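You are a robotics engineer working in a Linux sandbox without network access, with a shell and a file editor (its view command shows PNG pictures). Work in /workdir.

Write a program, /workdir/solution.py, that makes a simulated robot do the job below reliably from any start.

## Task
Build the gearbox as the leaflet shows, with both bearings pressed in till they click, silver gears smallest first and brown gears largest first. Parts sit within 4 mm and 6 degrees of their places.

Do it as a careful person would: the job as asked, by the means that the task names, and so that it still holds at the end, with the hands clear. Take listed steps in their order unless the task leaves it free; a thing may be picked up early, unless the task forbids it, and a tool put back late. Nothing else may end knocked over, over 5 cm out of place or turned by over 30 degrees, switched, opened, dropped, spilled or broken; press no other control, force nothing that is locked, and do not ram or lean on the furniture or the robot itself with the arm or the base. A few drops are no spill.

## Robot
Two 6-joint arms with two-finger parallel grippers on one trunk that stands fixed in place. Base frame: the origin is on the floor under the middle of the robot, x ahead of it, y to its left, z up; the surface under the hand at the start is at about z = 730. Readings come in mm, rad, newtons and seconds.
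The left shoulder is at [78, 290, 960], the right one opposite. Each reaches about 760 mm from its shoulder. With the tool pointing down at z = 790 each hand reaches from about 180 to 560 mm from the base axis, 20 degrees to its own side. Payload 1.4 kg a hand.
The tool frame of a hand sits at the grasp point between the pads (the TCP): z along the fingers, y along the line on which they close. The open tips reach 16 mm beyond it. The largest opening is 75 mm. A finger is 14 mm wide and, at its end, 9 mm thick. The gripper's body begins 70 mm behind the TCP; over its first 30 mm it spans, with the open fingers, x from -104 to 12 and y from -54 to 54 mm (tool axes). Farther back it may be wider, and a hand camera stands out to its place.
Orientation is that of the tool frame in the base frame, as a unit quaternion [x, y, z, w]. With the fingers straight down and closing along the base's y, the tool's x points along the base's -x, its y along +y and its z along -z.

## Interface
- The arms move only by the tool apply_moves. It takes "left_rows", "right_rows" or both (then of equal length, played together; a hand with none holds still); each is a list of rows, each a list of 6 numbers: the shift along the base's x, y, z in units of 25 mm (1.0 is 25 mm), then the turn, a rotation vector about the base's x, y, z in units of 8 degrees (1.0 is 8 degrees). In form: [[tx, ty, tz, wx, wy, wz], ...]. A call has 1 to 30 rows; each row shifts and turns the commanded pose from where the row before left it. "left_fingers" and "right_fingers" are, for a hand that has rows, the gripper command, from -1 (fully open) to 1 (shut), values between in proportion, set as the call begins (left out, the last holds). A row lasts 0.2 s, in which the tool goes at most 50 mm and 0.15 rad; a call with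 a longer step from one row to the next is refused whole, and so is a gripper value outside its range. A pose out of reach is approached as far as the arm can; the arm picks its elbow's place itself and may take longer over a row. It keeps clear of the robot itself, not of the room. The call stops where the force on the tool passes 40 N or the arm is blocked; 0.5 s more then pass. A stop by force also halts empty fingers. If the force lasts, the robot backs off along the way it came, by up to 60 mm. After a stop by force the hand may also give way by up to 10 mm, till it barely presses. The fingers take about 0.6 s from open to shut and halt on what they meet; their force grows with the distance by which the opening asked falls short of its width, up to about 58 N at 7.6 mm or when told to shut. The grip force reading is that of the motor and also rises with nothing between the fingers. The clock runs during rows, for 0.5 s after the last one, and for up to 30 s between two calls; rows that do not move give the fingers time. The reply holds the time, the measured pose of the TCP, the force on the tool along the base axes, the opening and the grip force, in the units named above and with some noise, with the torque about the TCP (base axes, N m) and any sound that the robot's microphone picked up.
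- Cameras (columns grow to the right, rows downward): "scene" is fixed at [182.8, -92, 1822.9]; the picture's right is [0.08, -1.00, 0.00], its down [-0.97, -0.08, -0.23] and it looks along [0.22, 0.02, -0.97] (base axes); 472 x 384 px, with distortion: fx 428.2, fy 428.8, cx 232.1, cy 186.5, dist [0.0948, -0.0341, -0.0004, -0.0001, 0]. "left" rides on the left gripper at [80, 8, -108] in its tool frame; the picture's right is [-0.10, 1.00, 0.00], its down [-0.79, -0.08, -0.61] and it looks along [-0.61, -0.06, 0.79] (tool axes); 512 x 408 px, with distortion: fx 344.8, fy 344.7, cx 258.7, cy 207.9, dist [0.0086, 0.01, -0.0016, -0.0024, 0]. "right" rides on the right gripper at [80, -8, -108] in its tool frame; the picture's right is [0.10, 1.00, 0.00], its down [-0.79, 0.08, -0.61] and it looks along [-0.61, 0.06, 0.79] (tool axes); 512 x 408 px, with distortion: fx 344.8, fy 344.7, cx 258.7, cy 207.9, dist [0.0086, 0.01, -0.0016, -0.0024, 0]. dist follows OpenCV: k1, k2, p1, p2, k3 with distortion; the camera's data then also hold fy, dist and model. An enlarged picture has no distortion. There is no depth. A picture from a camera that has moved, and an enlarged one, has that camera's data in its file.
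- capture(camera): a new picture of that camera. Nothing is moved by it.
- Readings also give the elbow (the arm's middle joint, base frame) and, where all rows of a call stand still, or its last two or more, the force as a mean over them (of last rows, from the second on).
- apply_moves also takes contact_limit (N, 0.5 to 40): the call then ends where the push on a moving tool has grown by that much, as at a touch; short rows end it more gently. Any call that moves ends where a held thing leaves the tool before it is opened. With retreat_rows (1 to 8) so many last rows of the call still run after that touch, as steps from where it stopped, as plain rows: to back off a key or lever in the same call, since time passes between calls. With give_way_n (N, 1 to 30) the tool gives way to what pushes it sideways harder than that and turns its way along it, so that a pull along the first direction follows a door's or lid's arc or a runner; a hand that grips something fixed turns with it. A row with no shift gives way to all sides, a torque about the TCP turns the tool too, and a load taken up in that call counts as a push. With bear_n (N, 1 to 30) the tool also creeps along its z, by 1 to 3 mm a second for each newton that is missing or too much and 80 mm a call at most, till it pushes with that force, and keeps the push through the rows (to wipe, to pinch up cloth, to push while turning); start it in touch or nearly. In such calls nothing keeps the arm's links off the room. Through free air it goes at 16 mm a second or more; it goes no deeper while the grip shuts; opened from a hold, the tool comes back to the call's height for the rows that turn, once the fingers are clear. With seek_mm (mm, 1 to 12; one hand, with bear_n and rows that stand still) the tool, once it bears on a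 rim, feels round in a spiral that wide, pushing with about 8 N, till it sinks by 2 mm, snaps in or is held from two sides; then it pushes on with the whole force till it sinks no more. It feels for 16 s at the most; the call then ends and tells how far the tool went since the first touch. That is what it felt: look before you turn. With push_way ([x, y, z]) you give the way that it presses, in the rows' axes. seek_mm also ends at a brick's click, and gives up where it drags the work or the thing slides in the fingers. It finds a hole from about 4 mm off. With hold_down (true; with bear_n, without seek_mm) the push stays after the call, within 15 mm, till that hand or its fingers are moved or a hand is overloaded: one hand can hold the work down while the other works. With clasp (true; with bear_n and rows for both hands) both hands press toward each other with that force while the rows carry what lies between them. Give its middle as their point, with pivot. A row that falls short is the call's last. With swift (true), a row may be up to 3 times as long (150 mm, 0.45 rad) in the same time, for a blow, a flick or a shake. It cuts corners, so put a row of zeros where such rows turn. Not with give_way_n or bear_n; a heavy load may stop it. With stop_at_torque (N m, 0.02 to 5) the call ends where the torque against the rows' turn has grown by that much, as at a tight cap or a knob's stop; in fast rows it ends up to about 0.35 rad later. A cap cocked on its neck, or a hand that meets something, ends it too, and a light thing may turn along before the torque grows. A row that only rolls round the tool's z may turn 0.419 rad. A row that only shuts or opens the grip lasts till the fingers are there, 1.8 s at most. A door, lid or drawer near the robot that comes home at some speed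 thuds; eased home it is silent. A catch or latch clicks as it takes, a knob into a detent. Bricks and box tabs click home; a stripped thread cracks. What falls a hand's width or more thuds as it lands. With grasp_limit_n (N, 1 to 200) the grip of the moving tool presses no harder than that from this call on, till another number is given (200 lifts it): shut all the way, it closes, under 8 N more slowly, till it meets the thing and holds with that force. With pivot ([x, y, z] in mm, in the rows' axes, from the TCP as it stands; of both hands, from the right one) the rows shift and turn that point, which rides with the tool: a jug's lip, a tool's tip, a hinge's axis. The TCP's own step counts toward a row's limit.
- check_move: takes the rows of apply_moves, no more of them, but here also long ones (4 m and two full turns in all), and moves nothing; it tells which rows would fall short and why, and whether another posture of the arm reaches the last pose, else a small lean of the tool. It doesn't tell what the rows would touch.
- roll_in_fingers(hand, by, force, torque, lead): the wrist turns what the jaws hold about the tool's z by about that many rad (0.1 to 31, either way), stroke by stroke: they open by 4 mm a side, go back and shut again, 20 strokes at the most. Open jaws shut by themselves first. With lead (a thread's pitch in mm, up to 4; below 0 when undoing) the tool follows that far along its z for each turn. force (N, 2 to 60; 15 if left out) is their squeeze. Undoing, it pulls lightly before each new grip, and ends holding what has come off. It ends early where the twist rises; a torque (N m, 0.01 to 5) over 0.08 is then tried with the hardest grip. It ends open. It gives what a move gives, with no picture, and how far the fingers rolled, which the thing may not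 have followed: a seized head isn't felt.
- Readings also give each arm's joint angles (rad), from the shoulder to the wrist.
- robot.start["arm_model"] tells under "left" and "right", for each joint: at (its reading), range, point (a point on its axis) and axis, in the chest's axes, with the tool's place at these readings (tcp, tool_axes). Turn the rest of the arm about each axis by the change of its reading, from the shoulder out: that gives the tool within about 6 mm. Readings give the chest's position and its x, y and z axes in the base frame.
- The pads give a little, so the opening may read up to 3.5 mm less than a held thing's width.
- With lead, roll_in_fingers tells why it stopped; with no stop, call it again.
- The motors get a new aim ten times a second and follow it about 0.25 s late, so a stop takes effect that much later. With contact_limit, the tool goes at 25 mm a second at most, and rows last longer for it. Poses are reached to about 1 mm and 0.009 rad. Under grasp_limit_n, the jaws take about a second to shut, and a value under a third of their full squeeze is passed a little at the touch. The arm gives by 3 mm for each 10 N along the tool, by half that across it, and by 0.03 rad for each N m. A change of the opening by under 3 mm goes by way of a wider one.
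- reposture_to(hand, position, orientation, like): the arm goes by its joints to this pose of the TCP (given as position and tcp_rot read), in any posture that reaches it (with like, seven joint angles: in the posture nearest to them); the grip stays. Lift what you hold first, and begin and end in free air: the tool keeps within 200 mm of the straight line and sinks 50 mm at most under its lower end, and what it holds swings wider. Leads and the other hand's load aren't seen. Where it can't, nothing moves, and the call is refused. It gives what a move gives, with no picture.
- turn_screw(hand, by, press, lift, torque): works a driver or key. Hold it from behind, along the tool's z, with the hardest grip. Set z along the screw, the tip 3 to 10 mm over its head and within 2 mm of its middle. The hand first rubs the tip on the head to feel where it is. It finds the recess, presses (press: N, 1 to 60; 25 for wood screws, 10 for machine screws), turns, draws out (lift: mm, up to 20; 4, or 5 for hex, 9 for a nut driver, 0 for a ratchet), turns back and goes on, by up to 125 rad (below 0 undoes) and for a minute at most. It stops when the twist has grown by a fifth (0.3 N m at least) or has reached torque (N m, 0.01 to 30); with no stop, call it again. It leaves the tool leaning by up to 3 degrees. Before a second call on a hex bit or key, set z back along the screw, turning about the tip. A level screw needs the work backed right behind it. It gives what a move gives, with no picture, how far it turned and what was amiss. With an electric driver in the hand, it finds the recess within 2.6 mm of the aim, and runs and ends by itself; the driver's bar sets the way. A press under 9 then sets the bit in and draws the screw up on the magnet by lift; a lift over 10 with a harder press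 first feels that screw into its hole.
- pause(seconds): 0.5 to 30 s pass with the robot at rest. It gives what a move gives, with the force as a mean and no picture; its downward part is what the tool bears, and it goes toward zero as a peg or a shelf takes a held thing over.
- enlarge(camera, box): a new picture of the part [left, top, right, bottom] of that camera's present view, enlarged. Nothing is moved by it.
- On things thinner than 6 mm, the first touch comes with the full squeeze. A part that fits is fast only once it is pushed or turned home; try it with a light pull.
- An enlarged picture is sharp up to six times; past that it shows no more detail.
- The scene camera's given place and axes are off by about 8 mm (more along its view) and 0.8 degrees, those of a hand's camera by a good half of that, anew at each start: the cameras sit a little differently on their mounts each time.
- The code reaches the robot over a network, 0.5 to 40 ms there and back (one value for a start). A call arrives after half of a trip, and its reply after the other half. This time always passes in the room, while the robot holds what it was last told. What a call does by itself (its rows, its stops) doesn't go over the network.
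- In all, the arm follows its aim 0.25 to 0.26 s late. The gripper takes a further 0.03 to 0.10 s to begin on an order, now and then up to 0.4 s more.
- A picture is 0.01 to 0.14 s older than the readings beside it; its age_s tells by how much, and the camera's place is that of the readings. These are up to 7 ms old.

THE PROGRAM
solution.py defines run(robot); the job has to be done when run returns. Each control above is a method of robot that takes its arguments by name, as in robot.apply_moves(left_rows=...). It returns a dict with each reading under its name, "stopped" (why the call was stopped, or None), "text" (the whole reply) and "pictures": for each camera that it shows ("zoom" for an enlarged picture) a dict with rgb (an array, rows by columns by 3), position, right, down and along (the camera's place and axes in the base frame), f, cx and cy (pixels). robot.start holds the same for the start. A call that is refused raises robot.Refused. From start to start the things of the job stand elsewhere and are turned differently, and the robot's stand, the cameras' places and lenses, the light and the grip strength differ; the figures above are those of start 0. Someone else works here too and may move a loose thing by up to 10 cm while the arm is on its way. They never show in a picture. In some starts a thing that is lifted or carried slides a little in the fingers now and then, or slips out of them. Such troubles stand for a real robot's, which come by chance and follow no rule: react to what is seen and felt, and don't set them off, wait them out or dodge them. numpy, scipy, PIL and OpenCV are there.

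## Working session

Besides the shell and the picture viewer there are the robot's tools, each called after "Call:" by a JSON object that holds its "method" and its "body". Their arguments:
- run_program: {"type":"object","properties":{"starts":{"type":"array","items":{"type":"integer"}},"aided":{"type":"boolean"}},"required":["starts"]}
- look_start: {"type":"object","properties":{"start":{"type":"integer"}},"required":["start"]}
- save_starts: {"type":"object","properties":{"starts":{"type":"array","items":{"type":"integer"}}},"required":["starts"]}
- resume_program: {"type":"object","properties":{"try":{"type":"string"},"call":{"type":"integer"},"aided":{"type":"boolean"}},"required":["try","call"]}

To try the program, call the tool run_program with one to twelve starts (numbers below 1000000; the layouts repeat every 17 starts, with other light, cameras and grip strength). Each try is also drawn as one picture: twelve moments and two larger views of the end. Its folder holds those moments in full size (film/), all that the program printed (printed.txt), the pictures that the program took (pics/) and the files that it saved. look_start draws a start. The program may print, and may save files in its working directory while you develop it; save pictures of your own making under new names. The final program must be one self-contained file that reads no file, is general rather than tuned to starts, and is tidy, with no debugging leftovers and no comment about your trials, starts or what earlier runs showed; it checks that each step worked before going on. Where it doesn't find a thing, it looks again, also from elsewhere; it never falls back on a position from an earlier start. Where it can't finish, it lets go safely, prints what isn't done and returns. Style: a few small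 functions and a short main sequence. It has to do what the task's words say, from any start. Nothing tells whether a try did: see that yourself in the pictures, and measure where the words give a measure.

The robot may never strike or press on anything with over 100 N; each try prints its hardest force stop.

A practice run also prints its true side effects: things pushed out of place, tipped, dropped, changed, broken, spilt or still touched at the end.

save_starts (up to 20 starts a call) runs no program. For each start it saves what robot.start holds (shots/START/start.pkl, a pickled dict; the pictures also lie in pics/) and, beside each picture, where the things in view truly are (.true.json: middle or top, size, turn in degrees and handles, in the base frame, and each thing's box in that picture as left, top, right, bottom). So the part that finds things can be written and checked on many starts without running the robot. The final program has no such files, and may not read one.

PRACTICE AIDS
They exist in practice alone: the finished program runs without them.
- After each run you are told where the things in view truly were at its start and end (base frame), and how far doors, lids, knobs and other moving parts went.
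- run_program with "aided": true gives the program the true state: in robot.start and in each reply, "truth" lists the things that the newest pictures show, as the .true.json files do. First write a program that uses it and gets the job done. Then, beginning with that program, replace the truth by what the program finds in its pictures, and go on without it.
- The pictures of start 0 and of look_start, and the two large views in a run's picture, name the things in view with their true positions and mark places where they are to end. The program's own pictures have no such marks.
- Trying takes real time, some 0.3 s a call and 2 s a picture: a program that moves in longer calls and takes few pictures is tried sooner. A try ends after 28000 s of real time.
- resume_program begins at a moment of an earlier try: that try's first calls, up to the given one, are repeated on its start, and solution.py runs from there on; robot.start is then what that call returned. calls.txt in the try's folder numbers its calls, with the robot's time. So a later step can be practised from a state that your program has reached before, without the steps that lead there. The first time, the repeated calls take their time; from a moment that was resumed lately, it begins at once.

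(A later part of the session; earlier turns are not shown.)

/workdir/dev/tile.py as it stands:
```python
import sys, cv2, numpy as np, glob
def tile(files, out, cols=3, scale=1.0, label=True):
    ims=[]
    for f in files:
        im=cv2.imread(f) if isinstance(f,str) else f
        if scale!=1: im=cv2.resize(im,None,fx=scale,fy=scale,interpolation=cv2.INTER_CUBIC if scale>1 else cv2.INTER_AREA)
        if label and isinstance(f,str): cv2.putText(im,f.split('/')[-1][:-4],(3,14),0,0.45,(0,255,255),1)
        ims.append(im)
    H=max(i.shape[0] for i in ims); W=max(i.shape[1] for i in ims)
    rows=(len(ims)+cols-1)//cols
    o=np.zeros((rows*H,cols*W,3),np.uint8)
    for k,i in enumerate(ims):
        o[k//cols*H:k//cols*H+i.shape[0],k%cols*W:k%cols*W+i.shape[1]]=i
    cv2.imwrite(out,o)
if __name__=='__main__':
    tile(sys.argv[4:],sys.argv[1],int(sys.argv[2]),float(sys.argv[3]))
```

Call:
{"method": "run_program", "body": {"starts": [0]}}

```text
start 0: the program ran to its end; ended at 57 s after 80 calls; force stops 0; side effects: none; picture: runs/005_start0/film.png
truly, at the start (base frame, mm): silver gear shaft middle [324.0, 161.0, 777.0], turned -79.0 degrees; small silver gear middle [271.0, -85.0, 736.0], turned -106.0 degrees; medium silver gear middle [510.0, -319.0, 736.0], turned 180.0 degrees; large silver gear middle [555.0, -241.0, 740.0], turned -61.0 degrees; brown gear shaft middle [272.0, 164.0, 769.0], turned -168.0 degrees; large brown gear middle [554.0, 60.0, 740.0], turned -5.0 degrees; medium brown gear middle [606.0, 319.0, 736.0], turned -103.0 degrees; small brown gear middle [338.0, -251.0, 736.0], turned -164.0 degrees; shaft bridge middle [420.0, -231.0, 736.0], turned -89.0 degrees; small red-sealed bearing middle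 [633.0, 134.0, 734.0], turned -151.0 degrees; large red-sealed bearing middle [538.0, 134.0, 740.0], turned 179.0 degrees; cork clutch disc middle [368.0, -435.0, 744.0], turned -90.0 degrees; shaft block middle [376.0, 202.0, 742.0], turned -91.0 degrees; cork clutch disc middle [368.0, -579.0, 744.0], turned -76.0 degrees; ribbed drain board middle [440.0, -507.0, 736.0], turned -90.0 degrees; cork clutch disc middle [512.0, -435.0, 744.0], turned -62.0 degrees
truly, at the end (base frame, mm): silver gear shaft middle [324.0, 161.0, 777.0], turned -79.0 degrees; small silver gear middle [271.0, -85.0, 736.0], turned -106.0 degrees; medium silver gear middle [510.0, -319.0, 736.0], turned 180.0 degrees; large silver gear middle [555.0, -241.0, 740.0], turned -61.0 degrees; brown gear shaft middle [272.0, 164.0, 769.0], turned -168.0 degrees; large brown gear middle [554.0, 60.0, 740.0], turned -5.0 degrees; medium brown gear middle [606.0, 319.0, 736.0], turned -103.0 degrees; small brown gear middle [338.0, -251.0, 736.0], turned -164.0 degrees; shaft bridge middle [420.0, -231.0, 736.0], turned -89.0 degrees; small red-sealed bearing middle [633.0, 134.0, 734.0], turned -151.0 degrees; large red-sealed bearing middle [538.0, 134.0, 740.0], turned 179.0 degrees; cork clutch disc middle [368.0, -435.0, 744.0], turned -90.0 degrees; yellow bump stop middle [340.0, 480.0, 741.0], turned -90.0 degrees; shaft block middle [376.0, 202.0, 742.0], turned -91.0 degrees; cork clutch disc middle [512.0, -435.0, 744.0], turned -62.0 degrees; ribbed drain board middle [440.0, -507.0, 736.0], turned -90.0 degrees
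topped', 'text', 'taken', 'pictures']
26.2 0.1 [375.  -23.  854.4]
pics 0.8644325733184814 ['stopped', 'text', 'taken', 'pictures']
0.0 45.7 [374.  -22.9 857.4]
pics 1.086266040802002 ['stopped', 'text', 'taken', 'pictures']
left 0 err [1.4 0.7 2.9] [ 0.46  0.11 -0.23] F [-0.3, 0.5, -1.1] None 1.58 13
right 0 err [3.1 3.9 0.4] [ 1.15 -0.92  0.8 ] F [-2.4, -2.1, -0.4] None 1.47 16
right 1 err [-1.6 -1.4  0.5] [-0.46  0.57  0.  ] F [-2.6, -2.4, -0.6] None 0.62 1
right 2 err [-1.2 -1.6  0.9] [-0.57  0.57 -0.11] F [-3.3, -2.6, 0.4] None 0.34 1
pics 1.008357286453247 ['stopped', 'text', 'taken', 'pictures']
right 0 err [-3.3 -1.1  2.2] [-0.21 -0.09 -2.18] F [-3.6, -3.7, -0.5] None 0.82 7
right 1 err [ 1.5 -1.   0.1] [ 0.09 -0.21  0.54] F [-4.6, -3.3, -1.6] None 0.32 1
right 2 err [ 0.7  0.  -1. ] [-0.02 -0.26  0.9 ] F [-4.3, -3.6, -1.2] None 0.33 1
pics 1.0329515933990479 ['stopped', 'text', 'taken', 'pictures']
right 0 err [ 1.6  0.4 -4.7] [-0.65  0.32 -1.62] F [3.4, 3.9, -0.3] None 0.83 7
right 1 err [-2.5 -1.9  0.2] [-0.16  0.    0.81] F [3.4, 3.7, 0.4] None 0.48 1
right 2 err [3.6 2.9 1.9] [ 0.89 -0.57  0.73] F [-2.9, -3.8, -2.0] None 0.32 1
pics 1.079057216644287 ['stopped', 'text', 'taken', 'pictures']
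right 0 err [-6.2 -3.5  0.6] [-1.38  1.54 -0.32] F [3.1, 4.1, -0.5] None 0.52 3
right 1 err [ 2.2  1.4 -2.4] [ 0.32 -0.32 -0.16] F [1.7, 1.4, 0.2] None 0.34 1
right 2 err [ 1.  -0.6 -1.2] [ 0.65 -0.49 -0.08] F [2.9, 3.5, 0.0] None 0.32 1
pics 1.0068912506103516 ['stopped', 'text', 'taken', 'pictures']
right 0 err [3.2 7.7 3. ] [ 1.46 -1.13  1.62] F [-3.3, -3.0, 0.1] None 0.40 2
right 1 err [-4.9 -7.6 -2.8] [-1.46  1.46 -0.49] F [3.1, 4.0, 0.6] None 0.57 1
right 2 err [-0.1  1.2  1.9] [ 0.08 -0.08 -0.16] F [-1.7, -2.3, -0.6] None 0.54 1
pics 0.9745924472808838 ['stopped', 'text', 'taken', 'pictures']
right 0 err [ 2.3  1.6 -0.7] [ 0.49 -0.5   0.3 ] F [-3.9, -3.3, -0.8] None 0.81 3
right 1 err [-0.1  2.5  0.1] [ 0.13 -0.19 -0.36] F [-2.8, -3.4, -0.1] None 0.30 1
right 2 err [-1.3 -2.3 -2.3] [-0.45  0.24 -0.62] F [2.4, 2.6, -0.2] None 0.30 1
pics 1.0777556896209717 ['stopped', 'text', 'taken', 'pictures']
48.9 0.0 [373.4  12.3 857.3]
pics 1.0497665405273438 ['stopped', 'text', 'taken', 'pictures']
25.8 0.1 [374.3  12.6 857.7]
pics 0.8489434719085693 ['stopped', 'text', 'taken', 'pictures']
0.0 45.1 [374.5  12.9 858.1]
pics 0.9053997993469238 ['stopped', 'text', 'taken', 'pictures']
right 0 err [1.7 0.2 2.2] [-0.57  0.   -0.11] F [0.1, -0.5, -1.2] None 1.68 13
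```

```bash
cd /workdir; d=$(ls -d runs/* | tail -1); ls $d; cat $d/printed.txt
```

```text
calls.txt
film
film.png
log.pkl
pics
printed.txt
solution.py
/workdir/runs/005_start0 2
left 0 err [ 2.4 -5.1  1.1] [-1.49 -0.92 -0.69] F [-1.5, 1.7, -0.6] None 0.83 6
left 1 err [ 0.   1.5 -0.8] [0.46 0.8  0.  ] F [-3.4, 2.2, -0.5] None 0.35 1
left 2 err [-3.4  1.6 -2.2] [1.03 1.15 0.11] F [3.5, -3.0, -0.2] None 0.41 1
pics 1.0958893299102783 ['stopped', 'text', 'taken', 'pictures']
left 0 err [-0.4  2.7  3. ] [-0.47 -0.55  2.44] F [-3.4, 4.1, -1.2] None 1.18 7
left 1 err [ 4.1 -2.8 -0.5] [-0.76 -0.93 -0.9 ] F [-3.3, 3.9, -0.4] None 0.69 1
left 2 err [-1.2  1.2 -2.5] [ 0.43  0.44 -1.26] F [-1.4, 0.5, -0.6] None 0.39 1
pics 1.1197779178619385 ['stopped', 'text', 'taken', 'pictures']
left 0 err [-2.4  2.3 -0.7] [0.65 0.65 1.78] F [2.3, -4.7, 1.4] None 0.79 7
left 1 err [-0.9 -0.7 -1.3] [ 0.16  0.16 -0.57] F [3.0, -3.3, 0.7] None 0.35 1
left 2 err [ 2.6 -3.7  2.4] [-0.49 -0.65 -0.65] F [-2.1, 3.2, -1.7] None 0.58 1
pics 1.175572156906128 ['stopped', 'text', 'taken', 'pictures']
left 0 err [-6.5  8.4 -0.5] [1.22 1.05 0.32] F [1.7, -2.3, 0.3] None 0.60 3
left 1 err [ 3.4 -2.5  4.2] [-0.97 -1.13 -0.  ] F [-2.7, 3.0, -0.8] None 0.40 1
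left 2 err [ 2.6 -3.6 -0.9] [-0.49 -0.65 -0.08] F [-3.0, 3.7, -1.0] None 0.39 1
pics 1.0139598846435547 ['stopped', 'text', 'taken', 'pictures']
left 0 err [ 6.7 -2.1 -1.3] [-0.89 -0.73 -1.13] F [-3.0, 2.5, 0.8] None 0.46 2
left 1 err [-2.4  1.6  0.2] [ 0.81  0.81 -0.  ] F [-4.0, 4.0, -0.6] None 0.33 1
left 2 err [-4.6  3.7 -0.4] [1.22 1.05 0.32] F [4.0, -3.2, -1.0] None 0.32 1
pics 0.9419958591461182 ['stopped', 'text', 'taken', 'pictures']
left 0 err [-1.2 -4.3  0.6] [-0.81 -0.55 -0.12] F [-0.8, 0.1, 2.1] None 0.76 3
left 1 err [ 2.4 -1.5 -1.8] [-0.26 -0.38  0.36] F [-4.2, 3.8, -0.7] None 0.64 1
left 2 err [ 0.9  1.3 -5.1] [0.13 0.19 0.2 ] F [2.8, -3.6, 0.4] None 0.42 1
pics 0.9993269443511963 ['stopped', 'text', 'taken', 'pictures']
49.1 0.0 [376.1 -23.3 855. ]
pics 0.8790233135223389 ['stopped', 'text', 'taken', 'pictures']
26.2 0.1 [375.  -23.  854.4]
pics 0.8644325733184814 ['stopped', 'text', 'taken', 'pictures']
0.0 45.7 [374.  -22.9 857.4]
pics 1.086266040802002 ['stopped', 'text', 'taken', 'pictures']
left 0 err [1.4 0.7 2.9] [ 0.46  0.11 -0.23] F [-0.3, 0.5, -1.1] None 1.58 13
right 0 err [3.1 3.9 0.4] [ 1.15 -0.92  0.8 ] F [-2.4, -2.1, -0.4] None 1.47 16
right 1 err [-1.6 -1.4  0.5] [-0.46  0.57  0.  ] F [-2.6, -2.4, -0.6] None 0.62 1
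right 2 err [-1.2 -1.6  0.9] [-0.57  0.57 -0.11] F [-3.3, -2.6, 0.4] None 0.34 1
pics 1.008357286453247 ['stopped', 'text', 'taken', 'pictures']
right 0 err [-3.3 -1.1  2.2] [-0.21 -0.09 -2.18] F [-3.6, -3.7, -0.5] None 0.82 7
right 1 err [ 1.5 -1.   0.1] [ 0.09 -0.21  0.54] F [-4.6, -3.3, -1.6] None 0.32 1
right 2 err [ 0.7  0.  -1. ] [-0.02 -0.26  0.9 ] F [-4.3, -3.6, -1.2] None 0.33 1
pics 1.0329515933990479 ['stopped', 'text', 'taken', 'pictures']
right 0 err [ 1.6  0.4 -4.7] [-0.65  0.32 -1.62] F [3.4, 3.9, -0.3] None 0.83 7
right 1 err [-2.5 -1.9  0.2] [-0.16  0.    0.81] F [3.4, 3.7, 0.4] None 0.48 1
right 2 err [3.6 2.9 1.9] [ 0.89 -0.57  0.73] F [-2.9, -3.8, -2.0] None 0.32 1
pics 1.079057216644287 ['stopped', 'text', 'taken', 'pictures']
right 0 err [-6.2 -3.5  0.6] [-1.38  1.54 -0.32] F [3.1, 4.1, -0.5] None 0.52 3
right 1 err [ 2.2  1.4 -2.4] [ 0.32 -0.32 -0.16] F [1.7, 1.4, 0.2] None 0.34 1
right 2 err [ 1.  -0.6 -1.2] [ 0.65 -0.49 -0.08] F [2.9, 3.5, 0.0] None 0.32 1
pics 1.0068912506103516 ['stopped', 'text', 'taken', 'pictures']
right 0 err [3.2 7.7 3. ] [ 1.46 -1.13  1.62] F [-3.3, -3.0, 0.1] None 0.40 2
right 1 err [-4.9 -7.6 -2.8] [-1.46  1.46 -0.49] F [3.1, 4.0, 0.6] None 0.57 1
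right 2 err [-0.1  1.2  1.9] [ 0.08 -0.08 -0.16] F [-1.7, -2.3, -0.6] None 0.54 1
pics 0.9745924472808838 ['stopped', 'text', 'taken', 'pictures']
right 0 err [ 2.3  1.6 -0.7] [ 0.49 -0.5   0.3 ] F [-3.9, -3.3, -0.8] None 0.81 3
right 1 err [-0.1  2.5  0.1] [ 0.13 -0.19 -0.36] F [-2.8, -3.4, -0.1] None 0.30 1
right 2 err [-1.3 -2.3 -2.3] [-0.45  0.24 -0.62] F [2.4, 2.6, -0.2] None 0.30 1
pics 1.0777556896209717 ['stopped', 'text', 'taken', 'pictures']
48.9 0.0 [373.4  12.3 857.3]
pics 1.0497665405273438 ['stopped', 'text', 'taken', 'pictures']
25.8 0.1 [374.3  12.6 857.7]
pics 0.8489434719085693 ['stopped', 'text', 'taken', 'pictures']
0.0 45.1 [374.5  12.9 858.1]
pics 0.9053997993469238 ['stopped', 'text', 'taken', 'pictures']
right 0 err [1.7 0.2 2.2] [-0.57  0.   -0.11] F [0.1, -0.5, -1.2] None 1.68 13
```

```bash
cd /workdir; ls runs/005_start0/pics | head -20; python3 dev/tile.py dev/t.png 4 0.9 $(ls runs/005_start0/pics/*_zoom.png | head -9) $(ls runs/005_start0/pics/*_left.png | sed -n '4p;7p;10p')
```

```text
000_left.json
000_left.png
000_right.json
000_right.png
000_scene.json
000_scene.png
004_left.json
004_left.png
005_zoom.json
005_zoom.png
010_left.json
010_left.png
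011_zoom.json
011_zoom.png
016_left.json
016_left.png
017_zoom.json
017_zoom.png
021_left.json
021_left.png
```

View /workdir/dev/t.png

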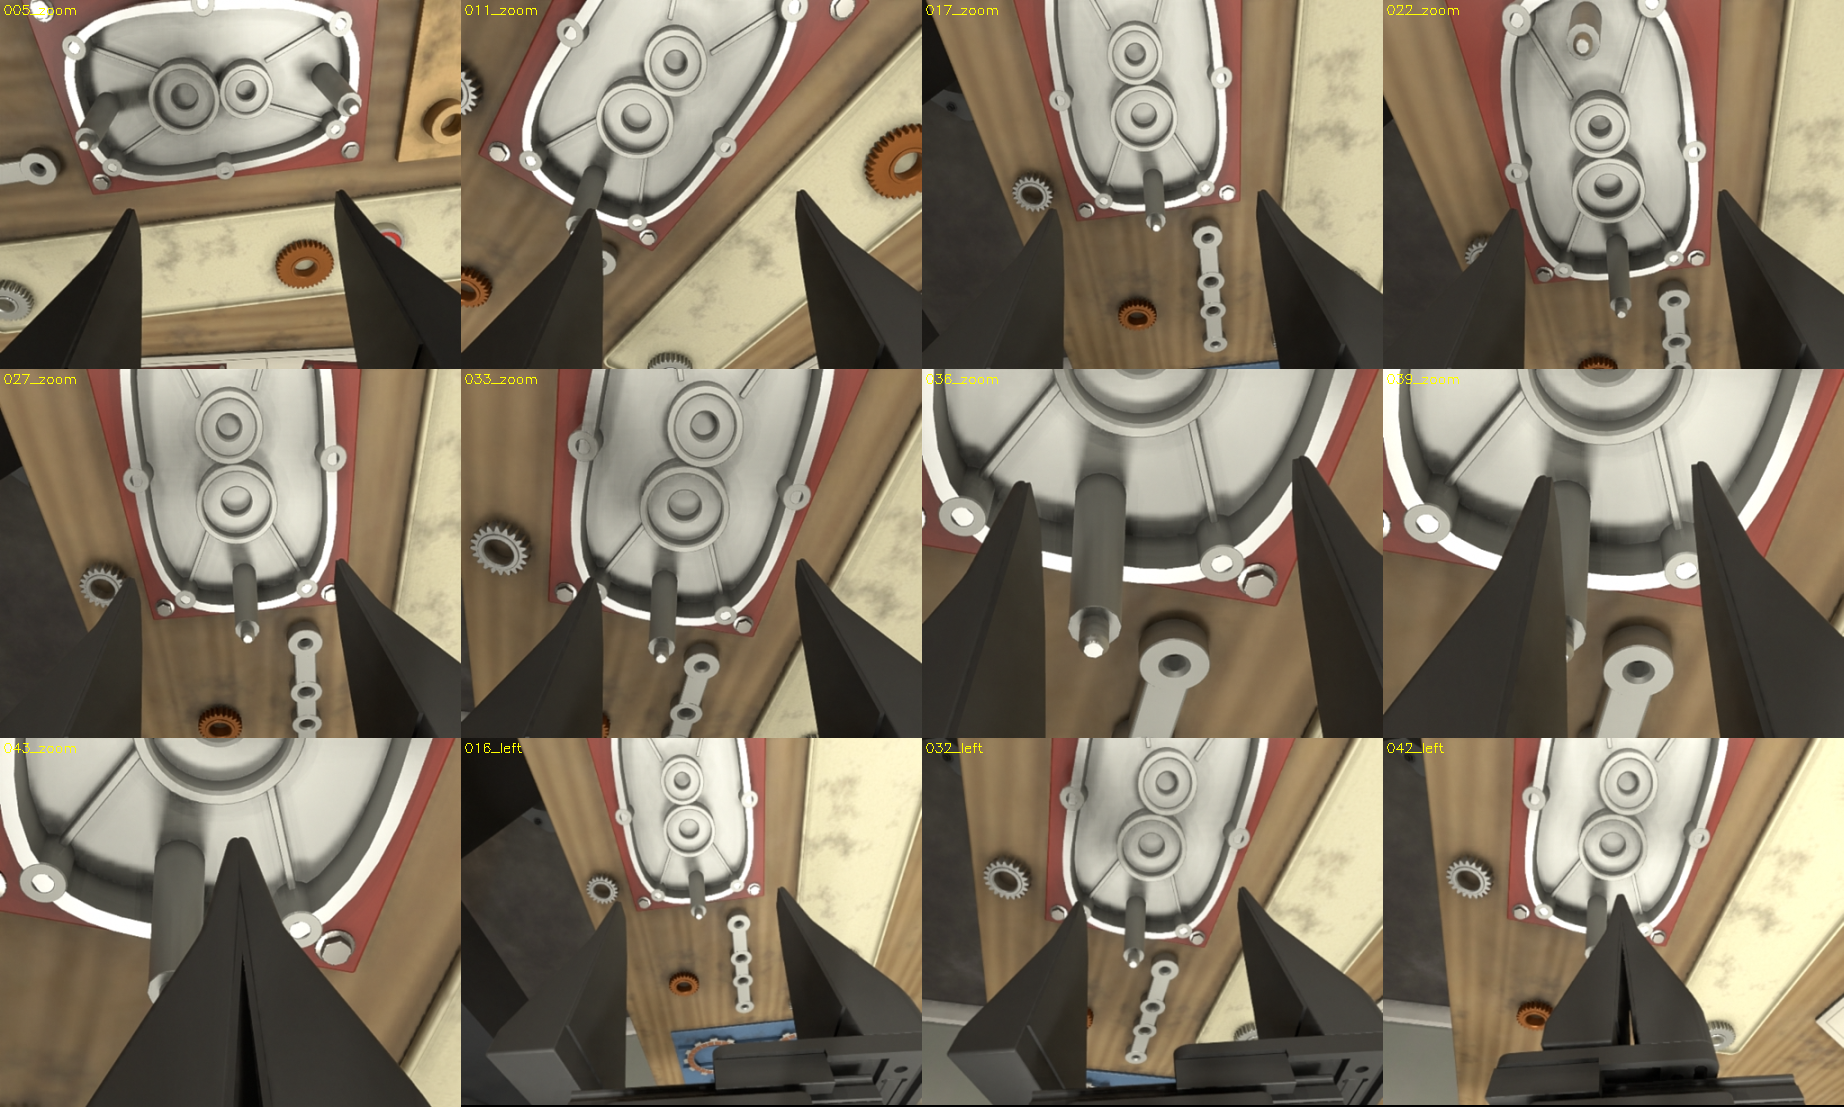

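```bash
cd /workdir; cat > dev/base.py <<'E'
import numpy as np, pickle, time, os
from scipy.spatial.transform import Rotation as Rot
np.set_printoptions(precision=2,suppress=True,linewidth=200)
LOG=[]
def down(yaw,pitch=0,roll=0):
    return Rot.from_euler('z',yaw,degrees=True)*Rot.from_euler('y',-pitch,degrees=True)*Rot.from_euler('x',roll,degrees=True)*Rot.from_quat([0,1,0,0])
class A:
    def __init__(s,robot):
        s.robot=robot; s.r=robot.start
    def pose(s,h): return np.array(s.r[h+'_position']),Rot.from_quat(s.r[h+'_tcp_rot'])
    def step(s,h,d,w=(0,0,0),speed=30,still=0,n=None,**kw):
        d=np.array(d,float); w=np.array(w,float)
        n=n or int(max(1,np.ceil(np.linalg.norm(d)/speed),np.ceil(np.linalg.norm(w)/0.12)))
        rows=[list(np.r_[d/25/n,np.degrees(w)/8/n])]*n+[[0]*6]*still
        s.r=s.robot.apply_moves(**{h+'_rows':rows},**kw)
    def go(s,h,p,R,it=1,**kw):
        for i in range(it):
            q,Q=s.pose(h)
            s.step(h,p-q,(R*Q.inv()).as_rotvec(),**kw)
    def shot(s,h,tag,boxes=()):
        c=s.robot.capture(camera=h)
        z=[s.robot.enlarge(camera=h,box=b)['pictures']['zoom'] for b in boxes]
        LOG.append(dict(h=h,tag=tag,r={k:v for k,v in s.r.items() if k not in('pictures',)},pic=c['pictures'][h],zooms=z,truth=c.get('truth')))
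E
cat > solution.py <<'E'
import sys; sys.path.insert(0,'/workdir/dev')
from base import *
def run(robot):
    a=A(robot); h='left'
    P=np.array([375,0,880.]); R=down(-90)
    a.go(h,P,R)
    cum=np.zeros(3)
    def st(d,**kw):
        nonlocal cum
        t=a.r['time']
        a.step(h,d,**kw); cum=cum+d
        q,Q=a.pose(h)
        print(d,kw,'cum',cum,'pos',q-P,'rot',np.degrees((Q*R.inv()).as_rotvec()),'F',a.r[h+'_force'],np.array(a.r[h+'_joint angles'])[[0,1,3,4,5,6]]*1000,'%.1f'%(a.r['time']-t))
    for i in range(4): st([0,0,0])
    st([0,0,0],still=10)
    for ax in range(3):
        for sg in (1,-1):
            for i in range(7):
                d=[0,0,0]; d[ax]=sg*1.5
                st(d)
    for i in range(2):
        st([0,0,-30],n=6); st([0,0,0],still=5); st([0,0,30],n=6); st([0,0,0],still=5)
    st([0,0,-30],n=30); st([0,0,30],n=30); st([0,0,-30],n=1); st([0,0,30],n=1)
    st([20,0,0],n=20); st([-20,0,0],n=20); st([0,20,0],n=20); st([0,-20,0],n=20)
E
```

```text
(no output)
```

Call:
{"method": "run_program", "body": {"starts": [0]}}

```text
start 0: the program ran to its end; ended at 94 s after 64 calls; force stops 0; side effects: none; picture: runs/006_start0/film.png
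truly, at the start (base frame, mm): silver gear shaft middle [324.0, 161.0, 777.0], turned -79.0 degrees; small silver gear middle [271.0, -85.0, 736.0], turned -106.0 degrees; medium silver gear middle [510.0, -319.0, 736.0], turned 180.0 degrees; large silver gear middle [555.0, -241.0, 740.0], turned -61.0 degrees; brown gear shaft middle [272.0, 164.0, 769.0], turned -168.0 degrees; large brown gear middle [554.0, 60.0, 740.0], turned -5.0 degrees; medium brown gear middle [606.0, 319.0, 736.0], turned -103.0 degrees; small brown gear middle [338.0, -251.0, 736.0], turned -164.0 degrees; shaft bridge middle [420.0, -231.0, 736.0], turned -89.0 degrees; small red-sealed bearing middle [633.0, 134.0, 734.0], turned -151.0 degrees; large red-sealed bearing middle [538.0, 134.0, 740.0], turned 179.0 degrees; cork clutch disc middle [368.0, -435.0, 744.0], turned -90.0 degrees; shaft block middle [376.0, 202.0, 742.0], turned -91.0 degrees; cork clutch disc middle [368.0, -579.0, 744.0], turned -76.0 degrees; ribbed drain board middle [440.0, -507.0, 736.0], turned -90.0 degrees; cork clutch disc middle [512.0, -435.0, 744.0], turned -62.0 degrees
truly, at the end (base frame, mm): silver gear shaft middle [324.0, 161.0, 777.0], turned -79.0 degrees; small silver gear middle [271.0, -85.0, 736.0], turned -106.0 degrees; medium silver gear middle [510.0, -319.0, 736.0], turned 180.0 degrees; large silver gear middle [555.0, -241.0, 740.0], turned -61.0 degrees; brown gear shaft middle [272.0, 164.0, 769.0], turned -168.0 degrees; large brown gear middle [554.0, 60.0, 740.0], turned -5.0 degrees; medium brown gear middle [606.0, 319.0, 736.0], turned -103.0 degrees; small brown gear middle [338.0, -251.0, 736.0], turned -164.0 degrees; shaft bridge middle [420.0, -231.0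, 736.0], turned -89.0 degrees; small red-sealed bearing middle [633.0, 134.0, 734.0], turned -151.0 degrees; large red-sealed bearing middle [538.0, 134.0, 740.0], turned 179.0 degrees; long gear tray middle [545.0, -5.0, 735.0], turned -90.0 degrees; shaft block middle [376.0, 202.0, 742.0], turned -91.0 degrees; cork clutch disc middle [368.0, -435.0, 744.0], turned -90.0 degrees; cork clutch disc middle [368.0, -579.0, 744.0], turned -76.0 degrees; ribbed drain board middle [440.0, -507.0, 736.0], turned -90.0 degrees
 1564. -749.] 1.5
[0, 0, -1.5] {} cum [0. 0. 0.] pos [-0.1 -1.3  1.5] rot [-0.08  0.41 -0.32] F [1.2, -0.5, 0.7] [ 827.  841. 1030. 1276. 1564. -749.] 0.7
[0, 0, -30] {'n': 6} cum [  0.   0. -30.] pos [ -0.5   0.4 -29.5] rot [-0.08  0.41 -0.32] F [-2.6, 1.6, 0.8] [ 829.  852. 1134. 1159. 1564. -747.] 2.5
[0, 0, 0] {'still': 5} cum [  0.   0. -30.] pos [ -0.4   0.3 -29.5] rot [-0.08  0.41 -0.32] F [-1.4, 2.1, -0.4] [ 827.  852. 1134. 1159. 1564. -747.] 1.7
[0, 0, 30] {'n': 6} cum [0. 0. 0.] pos [ 0.1 -2.4 -5.5] rot [-0.16  0.32 -0.32] F [0.2, -0.9, -1.0] [ 829.  845. 1047. 1251. 1564. -749.] 1.8
[0, 0, 0] {'still': 5} cum [0. 0. 0.] pos [ 0.8 -0.4 -1.5] rot [-0.16  0.32 -0.32] F [0.8, -0.2, -1.6] [ 827.  840. 1038. 1267. 1564. -749.] 2.6
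[0, 0, -30] {'n': 6} cum [  0.   0. -30.] pos [  0.9  -0.8 -30.7] rot [-0.16  0.32 -0.16] F [-1.0, 0.1, 0.3] [ 827.  857. 1126. 1162. 1564. -747.] 2.7
[0, 0, 0] {'still': 5} cum [  0.   0. -30.] pos [  1.1  -1.  -30.9] rot [-0.16  0.32 -0.16] F [-0.5, 1.7, 0.9] [ 827.  857. 1126. 1161. 1564. -747.] 1.7
[0, 0, 30] {'n': 6} cum [0. 0. 0.] pos [ 1.7 -0.9 -6.7] rot [-0.16  0.32 -0.16] F [-0.1, 0.2, -1.5] [ 826.  846. 1047. 1250. 1564. -749.] 1.8
[0, 0, 0] {'still': 5} cum [0. 0. 0.] pos [ 1.5 -1.  -6.5] rot [-0.16  0.32 -0.16] F [1.4, -1.6, -0.2] [ 826.  846. 1047. 1250. 1564. -749.] 1.8
[0, 0, -30] {'n': 30} cum [  0.   0. -30.] pos [ -1.4  -1.1 -30.3] rot [-0.16  0.32 -0.32] F [-0.8, 0.9, -0.1] [ 829.  853. 1129. 1162. 1564. -747.] 7.2
[0, 0, 30] {'n': 30} cum [0. 0. 0.] pos [ 0.1 -1.3 -4.8] rot [-0.16  0.32 -0.32] F [0.9, -0.5, -0.6] [ 827.  841. 1052. 1253. 1564. -749.] 6.6
[0, 0, -30] {'n': 1} cum [  0.   0. -30.] pos [  2.4   1.3 -29.2] rot [-0.    0.32 -0.  ] F [-3.3, 2.8, 0.9] [ 824.  859. 1119. 1169. 1566. -749.] 1.5
[0, 0, 30] {'n': 1} cum [0. 0. 0.] pos [ 1.4 -0.   0.6] rot [-0.24  0.4  -0.24] F [3.1, -2.7, -0.2] [ 826.  836. 1038. 1267. 1566. -749.] 1.7
[20, 0, 0] {'n': 20} cum [20.  0.  0.] pos [20.  -1.3  3.3] rot [-0.41 -0.08  0.49] F [-4.0, 3.6, -1.3] [ 798.  904.  901. 1330. 1566. -766.] 4.5
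[-20, 0, 0] {'n': 20} cum [0. 0. 0.] pos [0.4 0.9 0.7] rot [ 0.32  0.65 -0.49] F [2.9, -2.9, -0.2] [ 826.  838. 1035. 1281. 1566. -754.] 4.6
[0, 20, 0] {'n': 20} cum [ 0. 20.  0.] pos [-1.8 21.9  1.5] rot [0.4  0.73 0.4 ] F [2.5, -3.6, 0.0] [ 798.  763. 1166. 1227. 1566. -766.] 4.6
[0, -20, 0] {'n': 20} cum [0. 0. 0.] pos [ 0.  -2.2  6.1] rot [-0.49 -0.   -0.49] F [-2.9, 4.6, -0.8] [ 829.  826. 1037. 1272. 1566. -752.] 4.5
```

```bash
cd /workdir; d=$(ls -d runs/* | tail -1); cat $d/printed.txt
```

```text
[0, 0, 0] {} cum [0. 0. 0.] pos [ 1.2 -2.1  0. ] rot [-0.65  0.16  0.4 ] F [-3.2, 2.9, -0.1] [ 827.  829. 1051. 1255. 1562. -735.] 0.7
[0, 0, 0] {} cum [0. 0. 0.] pos [ 1.2 -2.1  0. ] rot [-0.65  0.16  0.4 ] F [-2.6, 2.8, -1.3] [ 827.  829. 1051. 1255. 1562. -735.] 0.7
[0, 0, 0] {} cum [0. 0. 0.] pos [ 1.2 -2.1  0. ] rot [-0.65  0.16  0.4 ] F [-3.4, 2.8, -0.8] [ 827.  829. 1051. 1255. 1562. -735.] 0.7
[0, 0, 0] {} cum [0. 0. 0.] pos [ 1.2 -2.1  0. ] rot [-0.65  0.16  0.4 ] F [-2.2, 2.6, -0.9] [ 827.  829. 1051. 1255. 1562. -735.] 0.7
[0, 0, 0] {'still': 10} cum [0. 0. 0.] pos [ 1.3 -2.2  0. ] rot [-0.65  0.16  0.4 ] F [-2.4, 2.4, 0.3] [ 827.  831. 1051. 1255. 1562. -735.] 2.7
[1.5, 0, 0] {} cum [1.5 0.  0. ] pos [ 1.3 -1.3 -1.5] rot [-0.65  0.16  0.4 ] F [-4.0, 4.6, -1.1] [ 826.  834. 1044. 1257. 1562. -738.] 0.7
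[1.5, 0, 0] {} cum [3. 0. 0.] pos [ 3.2 -4.  -1.4] rot [-0.65  0.16  0.4 ] F [-2.9, 2.3, -0.5] [ 826.  841. 1031. 1262. 1562. -738.] 0.8
[1.5, 0, 0] {} cum [4.5 0.  0. ] pos [ 3.9 -2.9 -0.4] rot [-0.65  0.16  0.32] F [-3.7, 3.5, -1.3] [ 822.  848. 1021. 1267. 1562. -742.] 0.7
[1.5, 0, 0] {} cum [6. 0. 0.] pos [ 5.5 -1.9  0.5] rot [-0.65  0.16  0.32] F [-3.3, 3.0, 0.6] [ 820.  855. 1009. 1272. 1562. -745.] 0.7
[1.5, 0, 0] {} cum [7.5 0.  0. ] pos [ 9.2 -3.3  0. ] rot [-0.73  0.08  0.32] F [-2.9, 4.0, -0.3] [ 817.  862.  991. 1279. 1562. -749.] 0.7
[1.5, 0, 0] {} cum [9. 0. 0.] pos [ 9.1 -3.2  0.2] rot [-0.65  0.16  0.32] F [-4.4, 3.3, -1.2] [ 817.  867.  984. 1285. 1562. -749.] 0.7
[1.5, 0, 0] {} cum [10.5  0.   0. ] pos [10.  -2.9  0.3] rot [-0.65  0.16  0.32] F [-3.8, 3.9, -0.4] [ 813.  867.  979. 1288. 1562. -752.] 0.7
[-1.5, 0, 0] {} cum [9. 0. 0.] pos [ 9.4 -2.5  0.4] rot [-0.57  0.24  0.24] F [1.9, -1.9, -0.1] [ 817.  871.  976. 1292. 1562. -752.] 0.7
[-1.5, 0, 0] {} cum [7.5 0.  0. ] pos [ 5.6 -0.7 -1.1] rot [-0.16  0.49  0.16] F [2.1, -2.3, 0.2] [ 817.  869.  986. 1290. 1562. -752.] 0.7
[-1.5, 0, 0] {} cum [6. 0. 0.] pos [ 4.   0.2 -2.5] rot [ 0.16  0.81 -0.08] F [3.3, -3.2, 0.3] [ 819.  864. 1002. 1290. 1562. -752.] 0.8
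[-1.5, 0, 0] {} cum [4.5 0.  0. ] pos [ 3.5 -0.3 -2.5] rot [ 0.24  0.89 -0.16] F [3.4, -3.4, -0.2] [ 822.  860. 1007. 1286. 1562. -750.] 0.7
[-1.5, 0, 0] {} cum [3. 0. 0.] pos [ 1.1 -1.2 -2.4] rot [ 0.24  0.89 -0.32] F [4.1, -3.5, 0.0] [ 826.  855. 1014. 1285. 1562. -750.] 0.7
[-1.5, 0, 0] {} cum [1.5 0.  0. ] pos [ 0.4 -0.7 -0.7] rot [ 0.16  0.81 -0.32] F [3.5, -3.6, -0.1] [ 826.  850. 1025. 1279. 1562. -750.] 0.7
[-1.5, 0, 0] {} cum [0. 0. 0.] pos [-1.3  0.  -2.5] rot [ 0.24  0.89 -0.49] F [2.7, -2.1, 0.4] [ 829.  843. 1038. 1274. 1562. -750.] 0.7
[0, 1.5, 0] {} cum [0.  1.5 0. ] pos [-1.6  1.  -2.9] rot [ 0.24  0.89 -0.32] F [3.0, -3.5, 0.5] [ 826.  836. 1052. 1267. 1562. -750.] 0.7
[0, 1.5, 0] {} cum [0. 3. 0.] pos [-1.8  3.1 -0.5] rot [ 0.24  0.89 -0.32] F [3.2, -3.0, -0.1] [ 824.  827. 1061. 1267. 1562. -750.] 0.7
[0, 1.5, 0] {} cum [0.  4.5 0. ] pos [-1.5  5.5 -2.6] rot [ 0.32  0.97 -0.16] F [2.6, -2.9, 0.0] [ 822.  826. 1070. 1260. 1562. -750.] 0.8
[0, 1.5, 0] {} cum [0. 6. 0.] pos [-2.   5.5 -1. ] rot [ 0.16  0.81 -0.16] F [2.2, -3.7, -1.2] [ 820.  820. 1075. 1258. 1564. -752.] 0.7
[0, 1.5, 0] {} cum [0.  7.5 0. ] pos [-2.1  6.7 -1.8] rot [ 0.16  0.81 -0.  ] F [2.2, -2.4, 0.0] [ 820.  815. 1086. 1255. 1564. -752.] 0.7
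[0, 1.5, 0] {} cum [0. 9. 0.] pos [-2.4  9.1 -1.7] rot [ 0.24  0.73 -0.  ] F [2.6, -3.3, -1.2] [ 819.  810. 1096. 1250. 1564. -752.] 0.7
[0, 1.5, 0] {} cum [ 0.  10.5  0. ] pos [-3.  10.  -2.5] rot [0.24 0.89 0.16] F [2.5, -3.1, -0.1] [ 817.  805. 1108. 1243. 1564. -752.] 0.7
[0, -1.5, 0] {} cum [0. 9. 0.] pos [-0.9  8.2 -1.1] rot [0.   0.49 0.16] F [-0.5, 1.3, -1.2] [ 817.  805. 1101. 1243. 1564. -752.] 0.7
[0, -1.5, 0] {} cum [0.  7.5 0. ] pos [-2.2  6.1 -0.8] rot [-0.    0.49 -0.08] F [-1.4, 1.9, -1.3] [ 820.  805. 1100. 1243. 1564. -752.] 0.7
[0, -1.5, 0] {} cum [0. 6. 0.] pos [-0.2  3.8 -0.8] rot [-0.24  0.24 -0.16] F [-3.6, 3.5, -1.0] [ 820.  806. 1093. 1243. 1564. -752.] 0.7
[0, -1.5, 0] {} cum [0.  4.5 0. ] pos [-0.3  2.3 -0.7] rot [-0.57  0.08 -0.16] F [-3.0, 3.4, -1.2] [ 824.  813. 1080. 1243. 1564. -750.] 0.7
[0, -1.5, 0] {} cum [0. 3. 0.] pos [1.8 0.6 0.5] rot [-0.65 -0.   -0.16] F [-2.8, 3.9, -0.1] [ 824.  820. 1066. 1246. 1564. -750.] 0.8
[0, -1.5, 0] {} cum [0.  1.5 0. ] pos [ 1.1 -0.4  0. ] rot [-0.65 -0.   -0.32] F [-2.5, 2.4, -1.6] [ 826.  827. 1054. 1251. 1564. -750.] 0.7
[0, -1.5, 0] {} cum [0. 0. 0.] pos [ 1.3 -2.9  0.2] rot [-0.65 -0.   -0.49] F [-2.9, 4.0, -0.5] [ 829.  833. 1045. 1257. 1564. -750.] 0.7
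[0, 0, 1.5] {} cum [0.  0.  1.5] pos [ 1.  -2.8  0.7] rot [-0.32  0.16 -0.49] F [-0.8, 0.6, -0.6] [ 831.  836. 1038. 1264. 1564. -749.] 0.7
[0, 0, 1.5] {} cum [0. 0. 3.] pos [ 1.1 -2.9  2. ] rot [-0.49  0.16 -0.49] F [-2.4, 3.4, -1.5] [ 831.  836. 1030. 1271. 1564. -749.] 0.7
[0, 0, 1.5] {} cum [0.  0.  4.5] pos [ 0.1 -2.   3.4] rot [-0.24  0.4  -0.4 ] F [-1.3, 0.8, -0.5] [ 829.  836. 1028. 1276. 1564. -749.] 0.7
[0, 0, 1.5] {} cum [0. 0. 6.] pos [-0.1 -1.8  3.8] rot [-0.24  0.41 -0.49] F [-1.0, 1.1, -1.4] [ 829.  834. 1028. 1278. 1564. -749.] 0.9
[0, 0, 1.5] {} cum [0.  0.  7.5] pos [ 0.2 -1.8  4.4] rot [-0.24  0.4  -0.4 ] F [2.5, -3.4, 0.2] [ 827.  834. 1025. 1281. 1564. -749.] 0.7
[0, 0, 1.5] {} cum [0. 0. 9.] pos [-1.9 -0.5  7.9] rot [-0.16  0.49 -0.49] F [0.1, -0.5, -1.2] [ 829.  831. 1019. 1297. 1564. -749.] 1.5
[0, 0, 1.5] {} cum [ 0.   0.  10.5] pos [-0.9 -0.5 11.4] rot [-0.49  0.16 -0.32] F [-2.7, 2.0, -2.0] [ 829.  833.  998. 1307. 1564. -749.] 0.7
[0, 0, -1.5] {} cum [0. 0. 9.] pos [-1.4 -0.5 11.3] rot [-0.49  0.16 -0.32] F [-1.2, 1.8, -0.6] [ 829.  833.  998. 1309. 1564. -749.] 0.7
[0, 0, -1.5] {} cum [0.  0.  7.5] pos [-1.7 -1.5  8.3] rot [-0.08  0.41 -0.49] F [0.0, -0.1, 1.1] [ 831.  834. 1012. 1300. 1564. -749.] 1.6
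[0, 0, -1.5] {} cum [0. 0. 6.] pos [ 0.2 -0.9  3. ] rot [-0.    0.49 -0.32] F [-2.4, 2.8, -0.9] [ 829.  841. 1014. 1293. 1564. -749.] 1.5
[0, 0, -1.5] {} cum [0.  0.  4.5] pos [-0.5 -0.7  3.4] rot [-0.    0.49 -0.32] F [1.2, -0.6, 0.1] [ 829.  841. 1019. 1288. 1564. -749.] 0.9
[0, 0, -1.5] {} cum [0. 0. 3.] pos [ 0.2 -1.7  2.9] rot [-0.08  0.41 -0.32] F [0.7, -0.3, 0.3] [ 829.  841. 1021. 1283. 1564. -749.] 0.7
[0, 0, -1.5] {} cum [0.  0.  1.5] pos [-0.1 -1.6  0.2] rot [-0.08  0.41 -0.49] F [-1.4, 1.0, 0.0] [ 831.  841. 1028. 1278. 1564. -749.] 1.5
[0, 0, -1.5] {} cum [0. 0. 0.] pos [-0.1 -1.3  1.5] rot [-0.08  0.41 -0.32] F [1.2, -0.5, 0.7] [ 827.  841. 1030. 1276. 1564. -749.] 0.7
[0, 0, -30] {'n': 6} cum [  0.   0. -30.] pos [ -0.5   0.4 -29.5] rot [-0.08  0.41 -0.32] F [-2.6, 1.6, 0.8] [ 829.  852. 1134. 1159. 1564. -747.] 2.5
[0, 0, 0] {'still': 5} cum [  0.   0. -30.] pos [ -0.4   0.3 -29.5] rot [-0.08  0.41 -0.32] F [-1.4, 2.1, -0.4] [ 827.  852. 1134. 1159. 1564. -747.] 1.7
[0, 0, 30] {'n': 6} cum [0. 0. 0.] pos [ 0.1 -2.4 -5.5] rot [-0.16  0.32 -0.32] F [0.2, -0.9, -1.0] [ 829.  845. 1047. 1251. 1564. -749.] 1.8
[0, 0, 0] {'still': 5} cum [0. 0. 0.] pos [ 0.8 -0.4 -1.5] rot [-0.16  0.32 -0.32] F [0.8, -0.2, -1.6] [ 827.  840. 1038. 1267. 1564. -749.] 2.6
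[0, 0, -30] {'n': 6} cum [  0.   0. -30.] pos [  0.9  -0.8 -30.7] rot [-0.16  0.32 -0.16] F [-1.0, 0.1, 0.3] [ 827.  857. 1126. 1162. 1564. -747.] 2.7
[0, 0, 0] {'still': 5} cum [  0.   0. -30.] pos [  1.1  -1.  -30.9] rot [-0.16  0.32 -0.16] F [-0.5, 1.7, 0.9] [ 827.  857. 1126. 1161. 1564. -747.] 1.7
[0, 0, 30] {'n': 6} cum [0. 0. 0.] pos [ 1.7 -0.9 -6.7] rot [-0.16  0.32 -0.16] F [-0.1, 0.2, -1.5] [ 826.  846. 1047. 1250. 1564. -749.] 1.8
[0, 0, 0] {'still': 5} cum [0. 0. 0.] pos [ 1.5 -1.  -6.5] rot [-0.16  0.32 -0.16] F [1.4, -1.6, -0.2] [ 826.  846. 1047. 1250. 1564. -749.] 1.8
[0, 0, -30] {'n': 30} cum [  0.   0. -30.] pos [ -1.4  -1.1 -30.3] rot [-0.16  0.32 -0.32] F [-0.8, 0.9, -0.1] [ 829.  853. 1129. 1162. 1564. -747.] 7.2
[0, 0, 30] {'n': 30} cum [0. 0. 0.] pos [ 0.1 -1.3 -4.8] rot [-0.16  0.32 -0.32] F [0.9, -0.5, -0.6] [ 827.  841. 1052. 1253. 1564. -749.] 6.6
[0, 0, -30] {'n': 1} cum [  0.   0. -30.] pos [  2.4   1.3 -29.2] rot [-0.    0.32 -0.  ] F [-3.3, 2.8, 0.9] [ 824.  859. 1119. 1169. 1566. -749.] 1.5
[0, 0, 30] {'n': 1} cum [0. 0. 0.] pos [ 1.4 -0.   0.6] rot [-0.24  0.4  -0.24] F [3.1, -2.7, -0.2] [ 826.  836. 1038. 1267. 1566. -749.] 1.7
[20, 0, 0] {'n': 20} cum [20.  0.  0.] pos [20.  -1.3  3.3] rot [-0.41 -0.08  0.49] F [-4.0, 3.6, -1.3] [ 798.  904.  901. 1330. 1566. -766.] 4.5
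[-20, 0, 0] {'n': 20} cum [0. 0. 0.] pos [0.4 0.9 0.7] rot [ 0.32  0.65 -0.49] F [2.9, -2.9, -0.2] [ 826.  838. 1035. 1281. 1566. -754.] 4.6
[0, 20, 0] {'n': 20} cum [ 0. 20.  0.] pos [-1.8 21.9  1.5] rot [0.4  0.73 0.4 ] F [2.5, -3.6, 0.0] [ 798.  763. 1166. 1227. 1566. -766.] 4.6
[0, -20, 0] {'n': 20} cum [0. 0. 0.] pos [ 0.  -2.2  6.1] rot [-0.49 -0.   -0.49] F [-2.9, 4.6, -0.8] [ 829.  826. 1037. 1272. 1566. -752.] 4.5
```

```bash
cd /workdir; cat > dev/geo.py <<'E'
import numpy as np, cv2, json, pickle
from scipy.spatial.transform import Rotation as Rot
np.set_printoptions(precision=2,suppress=True,linewidth=200)
def loadpic(f):
    p=json.load(open(f[:-4]+'.json')); p={k:(np.array(v) if isinstance(v,list) else v) for k,v in p.items()}
    p['rgb']=cv2.imread(f)[:,:,::-1].copy(); return p
def camT(p):
    T=np.eye(4); T[:3,:3]=Rot.from_matrix(np.c_[p['right'],p['down'],p['along']]).as_matrix(); T[:3,3]=p['position']; return T
def se3(v):
    T=np.eye(4); T[:3,:3]=Rot.from_rotvec(v[3:6]).as_matrix(); T[:3,3]=v[:3]; return T
def vec(T): return np.r_[T[:3,3],Rot.from_matrix(T[:3,:3]).as_rotvec()]
def tf(T,X): return X@T[:3,:3].T+T[:3,3]
inv=np.linalg.inv
def prj(p,Xc): return Xc[...,:2]/Xc[...,2:]*p['f']+[p['cx'],p['cy']]
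def unproj(p,uv,z,T=None):
    T=camT(p) if T is None else T
    d=np.r_[(np.array(uv)-[p['cx'],p['cy']])/p['f'],1]@T[:3,:3].T
    return T[:3,3]+d*(z-T[2,3])/d[2]
def toolT(r,h):
    T=np.eye(4); T[:3,:3]=Rot.from_quat(r[h+'_tcp_rot']).as_matrix(); T[:3,3]=r[h+'_position']; return T
E
cat > dev/t1.py <<'E'
from geo import *
p=loadpic('/workdir/runs/003_start0/pics/002_zoom.png')
def U(pts,z): return np.array([unproj(p,((u-614)/1.2,v/1.2),z)[:2] for u,v in pts])
c=U([(682,63),(1152,104),(1128,413),(642,369)],738); m=c.mean(0); print(m,c-m)
print(U([(702,85),(1127,124),(1104,385),(667,344)],745)-m)
print(U([(727,138),(909,109),(1084,155),(1068,331),(883,345),(709,282)],762)-m)
print(U([(851,221),(943,231),(851+39,221),(943+51,231)],760)-m)
print(U([(713,186),(1064,218)],822)-m)
D=pickle.load(open('/workdir/runs/005_start0/log.pkl','rb'))['log']
for i in (0,3,6,12):
    z=D[i]['zooms'][0]; print(i,D[i]['h'],D[i]['tag'],z['f'],z['cx'],z['cy'],z['rgb'].shape)
E
cd dev; python3 t1.py; cd ..; python3 dev/tile.py dev/t.png 2 1.8 runs/003_start0/pics/00[34]_zoom.png runs/005_start0/pics/0{22,36}_zoom.png
```

```text
[375.36  -1.89] [[  75.35  113.66]
 [  73.69 -114.4 ]
 [ -75.42 -114.06]
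 [ -73.62  114.8 ]]
[[  63.58  101.5 ]
 [  61.19 -103.06]
 [ -64.12 -101.79]
 [ -61.79  103.26]]
[[ 35.02  83.79]
 [ 55.98  -0.01]
 [ 40.65 -83.9 ]
 [-42.69 -83.15]
 [-56.15   1.14]
 [-33.61  84.3 ]]
[[  0.73  21.94]
 [ -0.46 -21.28]
 [  2.23   3.81]
 [  1.49 -44.96]]
[[  0.07  77.63]
 [ -1.51 -77.74]]
0 left house 443.2 253.2 265.3 (410, 512, 3)
3 left house 443.2 253.2 265.3 (410, 512, 3)
6 left fing 882.4 252.0 198.9 (410, 512, 3)
12 right house 443.2 253.2 265.3 (410, 512, 3)
```

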